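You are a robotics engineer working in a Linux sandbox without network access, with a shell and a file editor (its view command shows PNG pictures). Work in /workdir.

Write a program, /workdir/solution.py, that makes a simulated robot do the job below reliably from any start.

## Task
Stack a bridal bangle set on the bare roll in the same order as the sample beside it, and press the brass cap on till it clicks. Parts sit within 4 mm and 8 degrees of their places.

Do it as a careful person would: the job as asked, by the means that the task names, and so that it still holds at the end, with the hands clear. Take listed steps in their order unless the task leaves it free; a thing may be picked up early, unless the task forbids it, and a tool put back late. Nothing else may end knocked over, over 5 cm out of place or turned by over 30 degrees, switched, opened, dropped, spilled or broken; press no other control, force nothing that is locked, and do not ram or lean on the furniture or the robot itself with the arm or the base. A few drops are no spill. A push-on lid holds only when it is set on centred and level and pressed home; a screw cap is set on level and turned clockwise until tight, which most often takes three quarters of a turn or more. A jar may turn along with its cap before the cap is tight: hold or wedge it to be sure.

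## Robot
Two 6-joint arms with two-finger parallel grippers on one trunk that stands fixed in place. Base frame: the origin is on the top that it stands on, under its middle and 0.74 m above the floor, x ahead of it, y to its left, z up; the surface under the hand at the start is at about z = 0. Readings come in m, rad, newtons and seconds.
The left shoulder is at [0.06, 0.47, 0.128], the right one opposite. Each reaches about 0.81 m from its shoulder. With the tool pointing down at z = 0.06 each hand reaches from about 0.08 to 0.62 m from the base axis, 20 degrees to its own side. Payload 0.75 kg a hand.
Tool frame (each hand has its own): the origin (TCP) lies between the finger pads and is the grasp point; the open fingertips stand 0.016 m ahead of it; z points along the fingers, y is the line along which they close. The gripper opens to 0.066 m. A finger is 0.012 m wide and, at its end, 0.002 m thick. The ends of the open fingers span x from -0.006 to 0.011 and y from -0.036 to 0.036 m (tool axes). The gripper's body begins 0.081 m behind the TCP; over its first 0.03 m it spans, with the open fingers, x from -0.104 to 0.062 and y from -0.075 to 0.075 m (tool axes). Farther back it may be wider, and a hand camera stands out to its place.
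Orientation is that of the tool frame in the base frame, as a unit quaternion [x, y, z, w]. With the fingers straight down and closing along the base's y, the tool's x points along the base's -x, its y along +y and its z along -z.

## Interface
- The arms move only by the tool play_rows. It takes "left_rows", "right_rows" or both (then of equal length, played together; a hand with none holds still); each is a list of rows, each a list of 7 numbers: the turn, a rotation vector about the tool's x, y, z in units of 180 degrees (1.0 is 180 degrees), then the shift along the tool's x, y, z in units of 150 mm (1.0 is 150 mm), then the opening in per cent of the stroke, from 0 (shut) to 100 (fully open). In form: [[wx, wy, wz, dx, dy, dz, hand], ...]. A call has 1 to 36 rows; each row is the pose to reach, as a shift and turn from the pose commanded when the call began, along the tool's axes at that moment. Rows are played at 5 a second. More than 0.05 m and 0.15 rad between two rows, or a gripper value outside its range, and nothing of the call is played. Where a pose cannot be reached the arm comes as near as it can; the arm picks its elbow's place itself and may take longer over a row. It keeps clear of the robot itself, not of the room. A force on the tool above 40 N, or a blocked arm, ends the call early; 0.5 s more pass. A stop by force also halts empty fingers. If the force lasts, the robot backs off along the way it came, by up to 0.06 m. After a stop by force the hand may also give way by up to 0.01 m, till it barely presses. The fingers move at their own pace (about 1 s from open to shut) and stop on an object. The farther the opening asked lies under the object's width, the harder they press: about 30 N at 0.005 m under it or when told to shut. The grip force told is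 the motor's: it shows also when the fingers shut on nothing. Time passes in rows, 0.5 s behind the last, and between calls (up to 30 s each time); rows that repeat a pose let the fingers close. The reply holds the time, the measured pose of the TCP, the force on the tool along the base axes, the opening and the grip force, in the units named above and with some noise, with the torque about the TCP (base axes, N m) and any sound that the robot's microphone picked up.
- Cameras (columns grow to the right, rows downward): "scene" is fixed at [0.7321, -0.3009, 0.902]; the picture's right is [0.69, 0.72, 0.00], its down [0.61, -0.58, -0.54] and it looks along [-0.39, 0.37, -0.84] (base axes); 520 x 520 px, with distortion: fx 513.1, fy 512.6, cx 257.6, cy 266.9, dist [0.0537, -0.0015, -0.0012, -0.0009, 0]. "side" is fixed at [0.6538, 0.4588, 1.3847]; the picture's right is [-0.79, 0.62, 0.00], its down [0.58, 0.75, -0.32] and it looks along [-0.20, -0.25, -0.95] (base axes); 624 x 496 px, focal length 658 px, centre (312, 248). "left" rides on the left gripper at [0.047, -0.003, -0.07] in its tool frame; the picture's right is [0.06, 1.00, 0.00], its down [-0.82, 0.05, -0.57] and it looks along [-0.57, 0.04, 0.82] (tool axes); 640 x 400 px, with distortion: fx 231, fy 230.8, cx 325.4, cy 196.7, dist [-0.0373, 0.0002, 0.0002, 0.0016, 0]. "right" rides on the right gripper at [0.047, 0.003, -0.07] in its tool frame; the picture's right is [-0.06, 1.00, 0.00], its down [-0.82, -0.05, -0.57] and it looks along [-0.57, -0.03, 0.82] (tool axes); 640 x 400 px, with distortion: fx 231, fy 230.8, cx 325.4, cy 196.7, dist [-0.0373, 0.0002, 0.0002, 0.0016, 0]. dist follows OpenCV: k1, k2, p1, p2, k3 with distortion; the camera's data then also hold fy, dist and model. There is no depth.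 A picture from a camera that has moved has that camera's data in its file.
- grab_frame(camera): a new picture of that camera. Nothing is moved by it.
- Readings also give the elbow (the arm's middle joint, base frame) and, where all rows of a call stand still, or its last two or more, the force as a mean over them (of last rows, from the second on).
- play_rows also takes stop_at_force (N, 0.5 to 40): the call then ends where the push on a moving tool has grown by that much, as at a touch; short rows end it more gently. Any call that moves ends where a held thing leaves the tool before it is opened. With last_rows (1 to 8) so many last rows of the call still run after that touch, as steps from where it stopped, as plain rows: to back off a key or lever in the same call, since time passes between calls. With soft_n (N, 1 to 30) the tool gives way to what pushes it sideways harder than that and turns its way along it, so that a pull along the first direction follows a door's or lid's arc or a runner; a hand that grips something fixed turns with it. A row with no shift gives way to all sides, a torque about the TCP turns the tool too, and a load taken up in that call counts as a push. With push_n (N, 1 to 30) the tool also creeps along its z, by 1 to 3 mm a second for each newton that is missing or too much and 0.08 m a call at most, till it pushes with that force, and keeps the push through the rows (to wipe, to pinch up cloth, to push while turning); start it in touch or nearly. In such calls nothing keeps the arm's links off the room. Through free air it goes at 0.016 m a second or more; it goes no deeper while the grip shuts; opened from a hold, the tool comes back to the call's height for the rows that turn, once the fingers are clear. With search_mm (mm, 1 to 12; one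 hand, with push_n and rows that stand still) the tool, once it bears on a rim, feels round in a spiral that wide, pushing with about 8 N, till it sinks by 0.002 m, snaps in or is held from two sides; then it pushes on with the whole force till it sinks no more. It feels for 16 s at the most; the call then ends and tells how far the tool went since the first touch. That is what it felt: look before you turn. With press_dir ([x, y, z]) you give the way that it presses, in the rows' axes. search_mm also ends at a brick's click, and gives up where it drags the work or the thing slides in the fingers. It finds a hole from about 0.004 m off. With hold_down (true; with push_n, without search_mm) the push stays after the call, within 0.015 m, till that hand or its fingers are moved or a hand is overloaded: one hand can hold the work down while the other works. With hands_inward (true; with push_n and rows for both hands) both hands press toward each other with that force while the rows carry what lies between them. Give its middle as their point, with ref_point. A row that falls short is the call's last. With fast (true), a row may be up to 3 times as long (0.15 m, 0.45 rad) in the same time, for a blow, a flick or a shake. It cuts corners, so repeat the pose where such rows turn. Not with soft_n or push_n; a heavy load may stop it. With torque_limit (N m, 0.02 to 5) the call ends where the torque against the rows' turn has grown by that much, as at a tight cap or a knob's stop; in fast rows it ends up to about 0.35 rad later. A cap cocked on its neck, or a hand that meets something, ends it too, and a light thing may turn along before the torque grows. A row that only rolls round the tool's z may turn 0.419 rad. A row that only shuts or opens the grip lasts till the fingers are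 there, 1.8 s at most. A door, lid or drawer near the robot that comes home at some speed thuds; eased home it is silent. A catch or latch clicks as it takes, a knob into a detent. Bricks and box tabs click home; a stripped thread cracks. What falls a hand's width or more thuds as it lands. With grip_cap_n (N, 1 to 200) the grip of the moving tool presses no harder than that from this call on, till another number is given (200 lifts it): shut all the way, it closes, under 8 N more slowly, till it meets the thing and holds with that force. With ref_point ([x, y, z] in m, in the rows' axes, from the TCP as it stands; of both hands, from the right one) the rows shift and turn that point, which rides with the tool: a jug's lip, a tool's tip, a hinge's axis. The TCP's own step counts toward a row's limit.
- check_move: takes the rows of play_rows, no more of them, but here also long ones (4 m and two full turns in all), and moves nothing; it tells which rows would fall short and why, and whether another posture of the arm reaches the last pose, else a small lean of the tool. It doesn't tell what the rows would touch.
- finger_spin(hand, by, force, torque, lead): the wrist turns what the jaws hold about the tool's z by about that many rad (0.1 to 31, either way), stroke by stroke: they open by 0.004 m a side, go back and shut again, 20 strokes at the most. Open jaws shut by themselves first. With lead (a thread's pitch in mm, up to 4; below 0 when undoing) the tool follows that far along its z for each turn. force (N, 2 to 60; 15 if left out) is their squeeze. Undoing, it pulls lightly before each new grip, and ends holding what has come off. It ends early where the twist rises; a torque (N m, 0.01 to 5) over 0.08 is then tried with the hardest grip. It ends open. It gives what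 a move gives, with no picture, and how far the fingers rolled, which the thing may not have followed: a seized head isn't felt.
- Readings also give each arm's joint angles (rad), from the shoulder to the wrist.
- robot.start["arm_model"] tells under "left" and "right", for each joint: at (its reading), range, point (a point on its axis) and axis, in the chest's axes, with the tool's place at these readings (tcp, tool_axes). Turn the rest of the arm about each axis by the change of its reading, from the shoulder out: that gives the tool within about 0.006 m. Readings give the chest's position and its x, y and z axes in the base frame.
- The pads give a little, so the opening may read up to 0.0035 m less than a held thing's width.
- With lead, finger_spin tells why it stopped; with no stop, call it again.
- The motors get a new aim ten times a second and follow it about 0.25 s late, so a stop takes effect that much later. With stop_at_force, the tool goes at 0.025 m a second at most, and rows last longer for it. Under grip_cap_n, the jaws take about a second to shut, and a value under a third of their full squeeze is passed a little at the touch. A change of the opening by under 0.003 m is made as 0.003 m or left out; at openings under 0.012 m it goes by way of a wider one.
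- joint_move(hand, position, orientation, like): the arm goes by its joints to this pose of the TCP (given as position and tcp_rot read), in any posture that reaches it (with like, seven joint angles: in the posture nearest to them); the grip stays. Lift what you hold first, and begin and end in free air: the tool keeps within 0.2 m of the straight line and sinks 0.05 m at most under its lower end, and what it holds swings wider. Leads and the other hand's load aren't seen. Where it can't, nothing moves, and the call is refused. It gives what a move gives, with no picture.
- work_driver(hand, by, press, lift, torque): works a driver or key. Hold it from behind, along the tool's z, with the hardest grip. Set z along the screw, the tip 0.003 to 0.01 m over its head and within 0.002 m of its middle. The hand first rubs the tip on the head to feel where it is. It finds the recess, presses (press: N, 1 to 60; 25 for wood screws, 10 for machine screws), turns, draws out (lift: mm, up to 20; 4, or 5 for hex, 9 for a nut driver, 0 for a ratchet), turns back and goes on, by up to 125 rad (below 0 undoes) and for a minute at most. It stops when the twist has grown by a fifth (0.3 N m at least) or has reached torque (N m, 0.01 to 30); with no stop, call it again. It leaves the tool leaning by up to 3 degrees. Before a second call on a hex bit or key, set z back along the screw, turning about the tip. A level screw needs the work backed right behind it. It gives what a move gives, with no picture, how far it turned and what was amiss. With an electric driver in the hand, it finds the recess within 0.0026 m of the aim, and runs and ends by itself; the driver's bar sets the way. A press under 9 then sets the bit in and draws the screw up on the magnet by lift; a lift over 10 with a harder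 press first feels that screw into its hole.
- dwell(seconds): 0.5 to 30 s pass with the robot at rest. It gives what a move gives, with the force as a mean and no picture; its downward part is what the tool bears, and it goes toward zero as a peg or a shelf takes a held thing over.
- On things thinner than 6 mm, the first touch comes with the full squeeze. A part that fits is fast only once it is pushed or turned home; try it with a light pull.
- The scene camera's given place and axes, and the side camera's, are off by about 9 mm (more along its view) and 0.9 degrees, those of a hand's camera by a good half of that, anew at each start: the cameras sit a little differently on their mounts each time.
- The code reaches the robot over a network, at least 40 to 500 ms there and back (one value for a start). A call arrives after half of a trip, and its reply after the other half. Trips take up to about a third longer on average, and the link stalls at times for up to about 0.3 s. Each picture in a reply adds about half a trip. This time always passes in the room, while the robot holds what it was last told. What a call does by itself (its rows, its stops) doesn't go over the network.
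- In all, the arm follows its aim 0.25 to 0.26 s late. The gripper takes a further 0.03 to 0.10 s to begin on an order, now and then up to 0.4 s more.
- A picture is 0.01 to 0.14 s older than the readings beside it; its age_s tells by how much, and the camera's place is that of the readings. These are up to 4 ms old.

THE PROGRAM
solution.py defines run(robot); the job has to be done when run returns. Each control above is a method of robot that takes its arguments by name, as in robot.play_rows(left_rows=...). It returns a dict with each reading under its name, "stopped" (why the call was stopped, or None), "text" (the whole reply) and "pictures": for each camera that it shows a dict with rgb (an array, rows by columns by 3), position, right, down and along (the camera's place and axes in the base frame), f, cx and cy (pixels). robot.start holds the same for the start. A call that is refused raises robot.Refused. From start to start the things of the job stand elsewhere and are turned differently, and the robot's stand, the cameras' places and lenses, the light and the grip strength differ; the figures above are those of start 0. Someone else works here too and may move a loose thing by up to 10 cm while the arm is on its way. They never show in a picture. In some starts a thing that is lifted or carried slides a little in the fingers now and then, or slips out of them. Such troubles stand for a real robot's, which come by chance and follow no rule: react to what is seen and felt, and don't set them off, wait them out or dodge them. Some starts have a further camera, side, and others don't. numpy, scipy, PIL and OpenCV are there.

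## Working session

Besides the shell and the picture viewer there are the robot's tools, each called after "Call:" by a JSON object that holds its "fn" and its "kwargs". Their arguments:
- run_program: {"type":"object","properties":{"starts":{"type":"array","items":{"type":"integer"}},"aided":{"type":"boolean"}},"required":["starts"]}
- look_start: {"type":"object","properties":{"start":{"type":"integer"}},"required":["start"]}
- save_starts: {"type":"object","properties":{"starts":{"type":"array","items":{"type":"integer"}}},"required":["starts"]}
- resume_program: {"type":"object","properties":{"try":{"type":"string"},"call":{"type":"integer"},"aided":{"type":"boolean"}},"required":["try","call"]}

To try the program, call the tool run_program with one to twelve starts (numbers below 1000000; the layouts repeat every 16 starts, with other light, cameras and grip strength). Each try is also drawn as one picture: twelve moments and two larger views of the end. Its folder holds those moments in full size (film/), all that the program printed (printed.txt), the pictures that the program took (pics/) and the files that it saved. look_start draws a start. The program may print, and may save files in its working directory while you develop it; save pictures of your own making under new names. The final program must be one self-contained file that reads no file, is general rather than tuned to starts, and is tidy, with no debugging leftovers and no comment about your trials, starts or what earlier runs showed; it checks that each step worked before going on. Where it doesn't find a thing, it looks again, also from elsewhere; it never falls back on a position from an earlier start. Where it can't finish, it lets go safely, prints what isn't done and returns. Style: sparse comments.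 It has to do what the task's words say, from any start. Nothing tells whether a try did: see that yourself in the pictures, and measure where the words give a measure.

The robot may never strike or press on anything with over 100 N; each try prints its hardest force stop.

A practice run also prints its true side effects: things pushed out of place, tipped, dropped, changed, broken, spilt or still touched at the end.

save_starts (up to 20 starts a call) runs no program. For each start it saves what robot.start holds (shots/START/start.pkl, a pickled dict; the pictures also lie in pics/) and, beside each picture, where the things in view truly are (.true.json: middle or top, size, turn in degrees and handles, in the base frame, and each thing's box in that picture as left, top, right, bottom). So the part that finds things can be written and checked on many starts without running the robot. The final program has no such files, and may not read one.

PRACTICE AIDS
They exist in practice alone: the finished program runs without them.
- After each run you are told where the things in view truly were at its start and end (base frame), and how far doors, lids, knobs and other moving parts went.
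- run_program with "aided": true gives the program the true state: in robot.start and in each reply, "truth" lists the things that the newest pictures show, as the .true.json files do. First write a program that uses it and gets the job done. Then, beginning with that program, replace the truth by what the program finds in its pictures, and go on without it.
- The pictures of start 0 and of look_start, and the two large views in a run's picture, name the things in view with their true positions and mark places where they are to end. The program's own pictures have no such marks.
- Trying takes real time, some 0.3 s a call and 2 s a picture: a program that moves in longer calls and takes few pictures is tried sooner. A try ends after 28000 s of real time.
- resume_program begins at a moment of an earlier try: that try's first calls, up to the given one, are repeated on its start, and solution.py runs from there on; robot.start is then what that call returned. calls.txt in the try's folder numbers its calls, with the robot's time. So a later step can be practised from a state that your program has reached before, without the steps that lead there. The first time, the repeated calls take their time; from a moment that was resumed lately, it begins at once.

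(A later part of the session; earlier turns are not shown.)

```bash
cd /workdir && ls && cat mk.sh && wc -l src/*.py && cat src/a_geom.py src/b_vision.py
```

```text
cl.py
col.py
crop.py
data.py
dump.py
dump.txt
dv.py
explib.py
mk.sh
mv.py
pics
pose.pkl
runs
sheet.py
shots
sol.py
solution.py
src
src_010
st.py
start0
t1.pkl
t1.py
t10.py
t11.py
t12.py
t13.py
t14.py
t15.py
t16.py
t17.py
t2.py
t3.py
t4.py
t5.py
t6.py
t7.pkl
t7.py
t8.py
t9.npy
t9.py
v
vis0.py
vis1.py
wall.py
x_cap.py
#!/bin/bash
cd /workdir
case $1 in
 exp) cat src/[a-e]_*.py src/x_exp.py src/z_dev.py > solution.py;;
 dev) cat src/[a-f]_*.py src/z_dev.py > solution.py;;
 chaos) cat src/[a-f]_*.py src/z_dev.py | sed "s/^_CHAOS = 0/_CHAOS = $2/" > solution.py;;
 final) cat src/[a-f]_*.py | grep -v '# DEV$' > solution.py;;
esac
cat src/[a-f]_*.py > sol.py; python3 -c "import solution"
  104 src/a_geom.py
  413 src/b_vision.py
  264 src/c_arm.py
  265 src/d_job.py
  294 src/e_work.py
   16 src/f_run.py
   20 src/x_exp.py
   73 src/z_dev.py
 1449 total
"""Stack bangles on the bare roll in the sample's order and press the brass cap on.

Everything is found with the hand cameras. Each camera is located against its own
fingers, and the arms' errors are solved from repeated sightings of the loose parts.
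"""
from collections import Counter, namedtuple
from contextlib import suppress
from functools import partial
from itertools import product

import cv2
import numpy as np
from numpy.linalg import inv, norm
from scipy import ndimage
from scipy.optimize import least_squares
from scipy.spatial.transform import Rotation as Rot

UP = np.array([0.0, 0.0, 1.0])

# Sizes of the parts, in metres.
BOARD_TOP = 0.009
FOOT_TOP, FOOT_RADIUS = 0.023, 0.048
ROLL_TOP, ROLL_RADIUS = 0.1375, 0.026
PEG = 0.0085
BORE, RIM, BEVEL = 0.02695, 0.02975, 0.00055
CAP_RADIUS, KNOB_RADIUS, KNOB = 0.0284, 0.0085, 0.011
HEIGHT = {"gold": 0.012, "white": 0.010, "black": 0.010, "red": 0.008, "green": 0.008,
          "pink": 0.008, "blue": 0.008, "cap": 0.009}
NAMES = {kind: "brass cap" if kind == "cap" else kind + " bangle" for kind in HEIGHT}

# (radius, height) profiles: foot, column and peg from the roll's top; the cap from its disc's middle.
FOOT = [(FOOT_RADIUS, BOARD_TOP - ROLL_TOP), (FOOT_RADIUS, FOOT_TOP - ROLL_TOP - 0.0015),
        (FOOT_RADIUS - 0.0015, FOOT_TOP - ROLL_TOP)]
ROLL_HEAD = [(ROLL_RADIUS, -0.006), (0.0217, 0.0)]
ROLL_PEG = [(0.0048, 0.0), (0.0048, PEG - 0.0018), (0.0033, PEG - 0.0003)]
CAP_DISC = [(CAP_RADIUS, -0.0045), (CAP_RADIUS, 0.0045)]
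CAP_KNOB = [(KNOB_RADIUS, 0.0045), (KNOB_RADIUS, 0.0045 + KNOB), (0.005, 0.0185)]


class Trouble(Exception):
    """A step did not work out."""


def unit(v):
    return v / norm(v, axis=-1, keepdims=True)


def frame(rotation, position):
    rotation = np.asarray(rotation)
    pose = np.zeros(rotation.shape[:-2] + (4, 4))
    pose[..., :3, :3], pose[..., :3, 3], pose[..., 3, 3] = rotation, position, 1
    return pose


def twist(shift_and_turn):
    return frame(Rot.from_rotvec(shift_and_turn[3:]).as_matrix(), shift_and_turn[:3])


def shifted(pose, shift):
    return frame(pose[:3, :3], pose[:3, 3] + shift)


def apply(pose, points):
    return points @ pose[:3, :3].T + pose[:3, 3]


def turn_between(a, b):
    return Rot.from_matrix(a[:3, :3].T @ b[:3, :3]).as_rotvec()


def swing(a, b):
    """The shortest rotation that takes unit vector a to unit vector b."""
    axis = np.cross(a, b)
    return Rot.from_rotvec(axis * np.arctan2(norm(axis), a @ b) / max(norm(axis), 1e-12)).as_matrix()


def heading(angle):
    return np.stack([np.cos(angle), np.sin(angle), np.zeros_like(angle)], -1)


def bearing(v):
    return np.arctan2(v[..., 1], v[..., 0])


def apart(a, b):
    return norm((a - b)[..., :2], axis=-1)


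def across(axis):
    a = unit(np.cross([0.0, 1.0, 0.0] if abs(axis[1]) < 0.9 else UP, axis))
    return a, np.cross(axis, a)


def circle(centre, axis, radius, height=0.0, n=72):
    a, b = across(axis)
    angle = np.arange(n) * 2 * np.pi / n
    return centre + axis * height + radius * (np.outer(np.cos(angle), a) + np.outer(np.sin(angle), b))


def pointing(yaw, lean):
    """Tool axes with the fingers down, their tips leaning by `lean` toward `yaw`."""
    return Rot.from_euler("ZY", [yaw, np.pi - lean]).as_matrix()


# ---------------------------------------------------------------- vision

# Brightness, red-green and yellow-blue.
OPPONENT = np.array([[1 / 3, 1 / 3, 1 / 3], [1.6, -1.6, 0], [0.8, 0.8, -1.6]], np.float32).T

# Log colours relative to the board's cloth, as mean and spread: from above, and from the side.
COLOURS = {
    "red": ((-0.25, 0.92, 0.60), (0.25, 0.28, 0.17)),
    "green": ((-0.29, -0.80, 0.27), (0.22, 0.22, 0.12)),
    "gold": ((-0.05, 0.06, 1.05), (0.28, 0.14, 0.28)),
    "white": ((0.20, -0.16, 0.22), (0.22, 0.09, 0.11)),
    "black": ((-0.60, -0.08, 0.17), (0.16, 0.09, 0.14)),
    "pink": ((0.00, 0.44, 0.12), (0.20, 0.14, 0.08)),
    "blue": ((-0.25, -0.25, -0.70), (0.28, 0.12, 0.22)),
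}
WALLS = {
    "red": ((-0.80, 1.42, 1.00), (0.28, 0.36, 0.22)),
    "green": ((-0.77, -1.00, 0.48), (0.25, 0.30, 0.16)),
    "gold": ((-0.70, 0.13, 1.42), (0.42, 0.13, 0.28)),
    "white": ((0.00, -0.13, 0.30), (0.24, 0.08, 0.12)),
    "black": ((-0.76, -0.18, 0.13), (0.27, 0.09, 0.14)),
    "pink": ((-0.35, 0.75, 0.25), (0.25, 0.20, 0.13)),
    "blue": ((-0.70, -0.30, -0.90), (0.28, 0.16, 0.28)),
}
BEIGE = ((-0.25, 0.01, 0.71), (0.35, 0.10, 0.13))

# The three edges that outline a fingertip, in tool axes, y counted from the pad.
FINGER_EDGES = np.array([[(0.0152, 0.01295, -0.0100), (0.0098, 0.00227, 0.0157)],
                         [(0.0098, 0.0, 0.0157), (0.0001, 0.0, 0.0157)],
                         [(0.0001, 0.0, 0.0157), (-0.0127, 0.00356, -0.0200)]])

Fit = namedtuple("Fit", "centre axis quality seen")


def colour_cost(colour, model):
    mean, spread = model
    return (((colour - np.array(mean)) / spread) ** 2).sum(-1)


def camera_pose(picture):
    axes = np.array([picture["right"], picture["down"], picture["along"]], float).T
    return frame(Rot.from_matrix(axes).as_matrix(), picture["position"])


def finger_edges(opening, sign):
    return (FINGER_EDGES + [0, opening / 2, 0]) * [1, sign, 1]


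class View:
    """A picture with its camera's pose and a mask of what is hidden in it."""

    def __init__(self, picture, pose):
        rgb = np.asarray(picture["rgb"], np.float32)
        self.pose = pose
        self.focal = np.array([picture["f"], picture.get("fy", picture["f"])])
        self.middle = np.array([picture["cx"], picture["cy"]]) - 0.5
        self.distortion = np.array(picture.get("dist", np.zeros(5)), float)
        self.linear = cv2.GaussianBlur(rgb @ OPPONENT / 130, (0, 0), 0.6)
        self.colour = cv2.GaussianBlur(np.log(rgb + 20) @ OPPONENT, (0, 0), 0.6)
        self.hidden = np.zeros(rgb.shape[:2], np.uint8)

    @property
    def eye(self):
        return self.pose[:3, 3]

    def project(self, points):
        local = (points - self.eye) @ self.pose[:3, :3]
        flat = local[..., :2] / np.maximum(local[..., 2:], 1e-3)
        flat /= np.maximum(norm(flat, axis=-1, keepdims=True) / 2.6, 1)
        x, y = flat[..., 0], flat[..., 1]
        k1, k2, p1, p2, k3 = self.distortion
        r2 = x * x + y * y
        gain = 1 + r2 * (k1 + r2 * (k2 + r2 * k3))
        return np.stack([x * gain + 2 * p1 * x * y + p2 * (r2 + 2 * x * x),
                         y * gain + p1 * (r2 + 2 * y * y) + 2 * p2 * x * y], -1) * self.focal + self.middle

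    @staticmethod
    def sample(image, pixels, outside=0):
        grid = np.asarray(pixels, np.float32)
        values = cv2.remap(image, grid.reshape(-1, grid.shape[-2], 2), None, cv2.INTER_LINEAR,
                           borderMode=cv2.BORDER_CONSTANT, borderValue=outside)
        return values.reshape(grid.shape[:-1] + image.shape[2:])

    def sees(self, pixels):
        return self.sample(self.hidden, pixels, 255) == 0

    def colours_at(self, points):
        pixels = self.project(points)
        return np.where(self.sees(pixels)[..., None], self.sample(self.colour, pixels), np.nan)

    def hide(self, points):
        cv2.fillConvexPoly(self.hidden, cv2.convexHull(np.round(self.project(points)).astype(np.int32)), 255)

    def hide_part(self, kind, centre, axis):
        half = HEIGHT[kind] / 2 + 0.001
        rims = np.stack([circle(centre, axis, r, z, 36) for r in (0 if kind == "cap" else BORE - 0.001, RIM + 0.001)
                         for z in (-half, half)], 1)
        for sector in np.concatenate([rims, np.roll(rims, 1, 0)], 1):
            self.hide(sector)

    def hide_fingers(self, tool, opening):
        rows, columns = self.hidden.shape
        for sign, border in ((-1, -200), (1, columns + 200)):
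            edge = self.project(apply(tool, finger_edges(opening, sign).reshape(-1, 3)))
            root = edge[-1] + (edge[-1] - edge[-2]) * 4
            shape = np.round([(border, edge[0, 1] - 15), *edge, root, (border, rows)]).astype(np.int32)
            cv2.fillPoly(self.hidden, [shape], 255)
            cv2.polylines(self.hidden, [shape], True, 255, 5)

    def balance(self, cloth=None):
        """Make the colours relative to the board's cloth, and return the cloth's own."""
        pixels = self.colour[::3, ::3][self.hidden[::3, ::3] == 0]
        pixels = pixels[pixels[:, 0] > np.median(pixels[:, 0]) - 0.5]
        if cloth is None:
            purple = pixels[np.argsort(pixels[:, 1] - pixels[:, 2])]
            cloth = np.median(purple[int(0.8 * len(purple)):int(0.9 * len(purple))], 0)
        for _ in range(3):
            near = norm(pixels[:, 1:] - cloth[1:], axis=1) < 0.1
            if near.mean() > 0.05:
                cloth = np.median(pixels[near], 0)
        self.colour -= cloth
        return cloth


def outward(pixels):
    along = np.roll(pixels, -1, 0) - np.roll(pixels, 1, 0) + 1e-9
    normals = unit(np.stack([along[:, 1], -along[:, 0]], 1))
    return normals * np.sign(((pixels - pixels.mean(0)) * normals).sum())


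def silhouette(view, centre, axis, profile):
    """Points along the outline of a convex turned body, and their normals in the picture."""
    points = np.vstack([circle(centre, axis, r, z) for r, z in profile])
    pixels = view.project(points)
    loop = cv2.convexHull(pixels.astype(np.float32), returnPoints=False).ravel()
    loop = np.r_[loop, loop[0]]
    run = np.r_[0, np.cumsum(norm(np.diff(pixels[loop], axis=0), axis=1))]
    even = np.linspace(0, run[-1], int(np.clip(run[-1] / 2, 12, 120)), endpoint=False)
    points = np.stack([np.interp(even, run, points[loop, k]) for k in range(3)], 1)
    return points, outward(view.project(points))


def turned_outline(profiles, view, centre, axis):
    """The visible outlines of bodies that stand on one another."""
    curves, covered = [], np.zeros_like(view.hidden)
    for profile in profiles[::-1]:
        points, normals = silhouette(view, centre, axis, profile)
        pixels = view.project(points)
        free = view.sample(covered, pixels) == 0
        curves.append((points[free], normals[free]))
        shape = [np.round(pixels).astype(np.int32)]
        cv2.fillPoly(covered, shape, 255)
        cv2.polylines(covered, shape, True, 255, 3)
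    return curves


def part_outline(kind, view, centre, axis):
    if kind == "cap":
        return turned_outline([CAP_DISC, CAP_DISC[1:], CAP_KNOB], view, centre, axis)[1:]
    half = HEIGHT[kind] / 2
    pieces = [silhouette(view, centre, axis, [(RIM - BEVEL, -half), (RIM, -half / 2),
                                              (RIM, half / 2), (RIM - BEVEL, half)])]
    for z in (half, -half):
        points = circle(centre, axis, BORE, z)
        rays = points - view.eye
        through = points - rays * (2 * z / (rays @ axis))[:, None]
        free = norm(through - centre + axis * z, axis=1) < BORE
        pieces.append((points[free], -outward(view.project(points))[free]))
    return [tuple(map(np.vstack, zip(*pieces)))]


def stand_outline(stack_top, capped=False):
    floor, top = FOOT_TOP - ROLL_TOP, stack_top - ROLL_TOP
    profiles = [FOOT]
    if capped:
        return partial(turned_outline, [FOOT, [(RIM, floor), (RIM, 0), (CAP_RADIUS, HEIGHT["cap"])]])
    if top > floor + 0.001:
        profiles.append([(RIM, floor), (RIM, top - 0.003), (RIM - BEVEL, top)])
    head = [(ROLL_RADIUS, top)] + ROLL_HEAD if top < ROLL_HEAD[0][1] else ROLL_HEAD[1:]
    return partial(turned_outline, profiles + [head, ROLL_PEG])


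def find_edges(view, points, normals, reach):
    """For each visible outline point, the offset to the likeliest edge, and a weight."""
    pixels = view.project(points)
    inner = pixels - normals * (0.0016 * view.focal[0] / norm(points - view.eye, axis=1))[:, None]
    seen = view.sees(pixels + 3 * normals) & view.sees(inner) if len(points) else np.zeros(0, bool)
    if seen.sum() < 5:
        return points[:0], normals[:0], np.zeros(0), np.zeros(0)
    points, pixels, normals, inner = points[seen], pixels[seen], normals[seen], inner[seen]
    steps = np.arange(-np.ceil(reach) - 2, np.ceil(reach) + 2.1, 0.5)
    lines = pixels[:, None] + normals[:, None] * steps[:, None]
    colours = view.sample(view.colour, lines).reshape(-1, 3)

    def likeness(where):
        known = view.sample(view.colour, where)
        distance = (colours ** 2).sum(1)[:, None] + (known ** 2).sum(1) - 2 * colours @ known.T
        return (1 / (1 + distance / 0.01) ** 2).mean(1).reshape(lines.shape[:2])

    inside = likeness(inner)
    inside /= inside + likeness(np.vstack([pixels + normals * (reach / 2 + 1), pixels + normals * (reach + 2)]))
    linear = view.sample(view.linear, lines)
    slope, score = np.zeros((2, *inside.shape))
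    slope[:, 1:-1] = norm(linear[:, 2:] - linear[:, :-2], axis=-1)
    score[:, 3:-3] = np.sqrt(slope[:, 3:-3]) * np.maximum(inside[:, :-6] - inside[:, 6:] + 0.1, 0)
    score[:, 1:-1] *= (slope[:, 1:-1] >= slope[:, 2:]) & (slope[:, 1:-1] >= slope[:, :-2])
    score *= np.exp(-0.5 * (steps / reach) ** 2) * (slope > 0.02) * view.sees(lines)
    i, k = np.arange(len(points)), np.clip(score.argmax(1), 1, len(steps) - 2)
    found = score[i, k] > 0.02
    curvature = np.minimum(slope[i, k - 1] - 2 * slope[i, k] + slope[i, k + 1], -1e-6)
    offsets = steps[k] + found * 0.25 * (slope[i, k - 1] - slope[i, k + 1]) / curvature
    return points, normals, offsets, found * np.minimum(score[i, k] / 0.15, 1)


def edge_step(view, curves, pivot, turns, spread, prior, reach):
    """The shift and turn that lay the curves on the picture's edges, and which points agree."""
    points, normals, offsets, weights = map(np.concatenate, zip(*[find_edges(view, *c, reach) for c in curves]))
    if len(points) < 20:
        return np.zeros(len(prior)), np.zeros(1, bool)
    pixels = view.project(points)
    moves = [*np.eye(3), *[np.cross(axis, points - pivot) for axis in turns]]
    slopes = np.stack([((view.project(points + m * 1e-5) - pixels) * normals).sum(1) / 1e-5 for m in moves], 1)
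    step, firmness = np.zeros(len(prior)), 1 / np.square(spread)
    for tolerance in (2 * reach, reach, max(reach / 2, 1.2), max(reach / 4, 1.2), max(reach / 4, 1.2)):
        w = weights / (1 + ((offsets - slopes @ step) / tolerance) ** 2) ** 2
        step = np.linalg.solve(slopes.T @ (slopes * w[:, None]) + np.diag(firmness),
                               slopes.T @ (w * offsets) + firmness * prior)
    return step, (weights > 0) & (abs(offsets - slopes @ step) < 1.1)


def fit(view, outline, centre, axis=UP, reach=5.0, tilt=0.1, rise=0.02):
    """Fit a turned body's outline; `tilt` and `rise` say how freely it may tip and change height."""
    centre0, axis0 = centre, axis
    for span in (reach, reach * 0.7, max(reach * 0.4, 2.5), 2.0):
        a, b = across(axis)
        back = np.cross(axis, axis0)
        curves = outline(view, centre, axis)
        step, agree = edge_step(view, curves, centre, (a, b), (0.02, 0.02, rise, tilt, tilt),
                                np.r_[centre0 - centre, back @ a, back @ b], span)
        centre, axis = centre + step[:3], Rot.from_rotvec(a * step[3] + b * step[4]).apply(axis)
    return Fit(centre, axis, agree.mean(), len(agree) / max(sum(len(c[0]) for c in curves), 1))


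def best_fit(view, outline, guesses, **freedom):
    """Fit from one guess (centre, axis) after another, until one agrees well."""
    results = []
    for centre, axis in guesses:
        results.append(fit(view, outline, centre, axis, reach=8.0, **freedom))
        if results[-1].quality > 0.9:
            break
    return max(results, key=lambda result: result.quality)


def fit_part(view, kind, centre, axis):
    ways = circle(0, axis, 1, n=4)
    guesses = [(centre, axis)] + [(centre + 0.004 * way, axis) for way in ways]
    guesses += [(centre, unit(axis + tilt * way)) for tilt in (0.15, 0.32) for way in ways]
    return best_fit(view, partial(part_outline, kind), guesses)


def fit_stand(view, outline, top):
    guesses = [(top, UP)] + [(place, UP) for place in circle(top, UP, 0.005, n=4)]
    return best_fit(view, outline, guesses, tilt=0.0005, rise=0.0005)


def locate_camera(shots, mount):
    """The camera's true pose on the tool, from pictures of the fingers at known openings."""
    along = np.linspace(0.15, 0.85, 12)[:, None]
    found = []
    for picture, opening in shots:
        view = View(picture, mount)
        edges = np.array([[a + (b - a) * along for a, b in finger_edges(opening, s)] for s in (-1, 1)])

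        def normals():
            d = unit(np.gradient(view.project(edges), axis=2))
            return (np.stack([d[..., 1], -d[..., 0]], -1) * np.array([1, -1])[:, None, None, None]).reshape(-1, 2)

        points = edges.reshape(-1, 3)
        sideways, deep = np.arange(-0.012, 0.0121, 0.001), np.arange(-0.024, 0.0241, 0.002)
        shifts = np.array(list(product(sideways, sideways, deep))) @ mount[:3, :3].T
        pixels = view.project(points - shifts[:, None])
        light, dark = (view.sample(view.colour[..., 0].copy(), pixels + s * normals()) for s in (3, -3))
        view.pose = shifted(mount, shifts[np.clip(light - dark, -0.2, 0.6).mean(1).argmax()])
        for reach in (5, 3, 2, 2):
            step, agree = edge_step(view, [(points, normals())], np.zeros(3), np.eye(3),
                                    [0.01] * 3 + [0.004] * 3, np.zeros(6), reach)
            view.pose = inv(twist(step)) @ view.pose
        if agree.mean() > 0.8:
            found.append(view.pose)
    if not found:
        return None
    mean = np.mean(found, 0)
    return frame(Rot.from_matrix(mean[:3, :3]).as_matrix(), mean[:3, 3])


class TopView:
    """A view laid flat on a level plane."""

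    def __init__(self, view, middle, half, height, step):
        ticks = np.arange(-half, half, step)
        self.grid = np.stack([*np.meshgrid(middle[0] + ticks, middle[1] + ticks, indexing="ij"),
                              np.full((len(ticks),) * 2, height)], -1)
        self.step, self.pad = step, int(0.07 / step)
        colours = view.colours_at(self.grid).transpose(2, 0, 1)
        self.colours = np.pad(colours, ((0, 0), (self.pad,) * 2, (self.pad,) * 2), constant_values=np.nan)

    def around(self, radius, angle):
        i, j = self.pad + np.round(radius * heading(angle)[:2] / self.step).astype(int)
        return self.colours[:, i:i + len(self.grid), j:j + len(self.grid)]

    def peaks(self, score, least):
        score = ndimage.gaussian_filter(score, 0.7)
        tops = (score == ndimage.maximum_filter(score, int(0.04 / self.step))) & (score > least)
        return self.grid[tops][np.argsort(-score[tops])]


def bangle_kind(view, centre, axis):
    colours = view.colours_at(np.vstack([circle(centre, axis, (BORE + RIM) / 2, z) for z in (-0.001, 0.002)]))
    colours = colours[~np.isnan(colours[:, 0])]
    if len(colours) < 30:
        return None
    colour = np.r_[np.percentile(colours[:, 0], 75), np.median(colours[:, 1:], 0)]
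    # Polished gold may glare white on most of its top.
    if colour[0] > -0.25 and abs(colour[1] + 0.05) < 0.25 and np.mean(colours[:, 2] > 0.72) > 0.15:
        return "gold"
    kind = min(COLOURS, key=lambda k: colour_cost(colour, COLOURS[k]))
    return kind if colour_cost(colour, COLOURS[kind]) < 16 else None


def brassy(colour):
    bright, red, yellow = colour
    return (abs(red + 0.05) < 0.4) & ((yellow > 0.85) | ((bright > 0.25) & (yellow > 0.05)))


def find_parts(view, scales=(1.0,)):
    """The loose bangles and the cap in a view, as (kind, fit)."""
    height = view.eye[2] - BOARD_TOP
    top = TopView(view, view.eye, min(0.1 + 1.1 * height, 0.3), BOARD_TOP + 0.005, 0.0015)
    angles = np.arange(24) * np.pi / 12
    guesses = []
    for scale in scales:
        ridge = disc = 0
        for angle in angles:
            inner, wall, outer = (top.around(r * scale, angle) for r in (0.018, 0.028, 0.038))
            contrast = ((wall - inner) * (wall - outer)).sum(0)
            ridge += np.nan_to_num(np.sqrt(np.clip(contrast / 0.04, 0, 1)), nan=0.35) / len(angles)
            disc += np.nan_to_num(brassy(inner) * np.minimum(norm(inner - outer, axis=0) / 0.35, 1), nan=0.35) / len(angles)
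        for is_cap, score in ((False, ridge), (True, disc)):
            guesses += [(is_cap, view.eye + (p - view.eye) / scale) for p in top.peaks(score, 0.62)[:14]]
    found = []
    for is_cap, guess in guesses:
        if any(norm(np.cross(guess - view.eye, unit(f.centre - view.eye))) < 0.02 for _, f in found):
            continue
        kind = "cap" if is_cap else bangle_kind(view, guess, UP) or "white"
        reach = max(4.0, 0.005 * view.focal[0] / norm(guess - view.eye))
        result = fit(view, partial(part_outline, kind), guess, reach=reach)
        face, ground = (view.colours_at(circle(result.centre, result.axis, r, 0.004)) for r in (0.018, 0.045))
        solid = np.mean(brassy(face.T) & ~(norm(face - ground, axis=1) < 0.2)) > 0.55
        kind = "cap" if solid else None if is_cap else bangle_kind(view, result.centre, result.axis)
        if kind and result.quality > 0.4:
            result = fit(view, partial(part_outline, kind), result.centre, result.axis, reach=3.0)
            if result.quality > 0.7 and result.seen > 0.7 and abs(result.centre[2] - guess[2]) < 0.008 + 0.08 * height:
                found.append((kind, result))
    return found


def find_stands(views, middle, half):
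    """Places of the dark round feet that carry a column, the clearest first."""
    votes = count = 0
    for view in views:
        top = TopView(view, middle, half, (BOARD_TOP + FOOT_TOP) / 2, 0.003)
        toward = view.eye - top.grid
        near = apart(view.eye, top.grid) < 1.2 * view.eye[2]
        for angle in np.arange(24) * np.pi / 12:
            foot, around = top.around(0.040, angle), top.around(0.060, angle)
            usable = near & (np.cos(bearing(toward) - angle) > -0.2) & ~np.isnan(foot[0] + around[0])
            grey = (foot[0] < -0.1) & (np.hypot(foot[1] + 0.19, foot[2] - 0.2) < 0.2)
            votes += usable & grey & (norm(around - foot, axis=0) > 0.25) & (np.hypot(around[1], around[2]) < 0.14)
            count += usable
    places = top.peaks(votes / (count + 4.0), 0.4)
    return [np.r_[p[:2], ROLL_TOP] for i, p in enumerate(places) if all(apart(p, q) > 0.08 for q in places[:i])]


def wall_colours(view, top, axis):
    """The colours up a stand's near side, one for each millimetre above its foot."""
    heights = np.arange(FOOT_TOP, ROLL_TOP, 0.001) + 0.0005 - ROLL_TOP
    fan = RIM * heading(bearing(view.eye - top) + np.linspace(-0.5, 0.5, 25))
    colours = view.colours_at(top + heights[:, None, None] * axis + fan)
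    return np.ma.median(np.ma.masked_invalid(colours), axis=1).filled(np.nan)


def read_stack(colours, capped):
    """The likeliest run of bangles for a wall's colours, from the foot up, and its misfit."""
    size = len(colours)

    def running(model):
        return np.r_[0, np.cumsum(np.nan_to_num(np.minimum(colour_cost(colours, model), 14), nan=7))]

    costs = {kind: running(model) for kind, model in WALLS.items()}
    bare = np.arange(size + 1) * 6.0 if capped else running(BEIGE)
    best = {z: (6.0 * abs(z), []) for z in range(-3, 4)}
    for z in range(-3, size):
        if z not in best:
            continue
        for kind, slack in product(WALLS, (-1, 0, 1)):
            end = z + round(HEIGHT[kind] * 1000) + slack
            cost = best[z][0] + costs[kind][min(end, size)] - costs[kind][max(z, 0)] + 10 * abs(slack) + 4
            if end <= size + 2 and cost < best.get(end, (np.inf,))[0]:
                best[end] = cost, best[z][1] + [kind]
    cost, order = min((cost + bare[-1] - bare[np.clip(z, 0, size)], order) for z, (cost, order) in best.items())
    return order, cost / size
```

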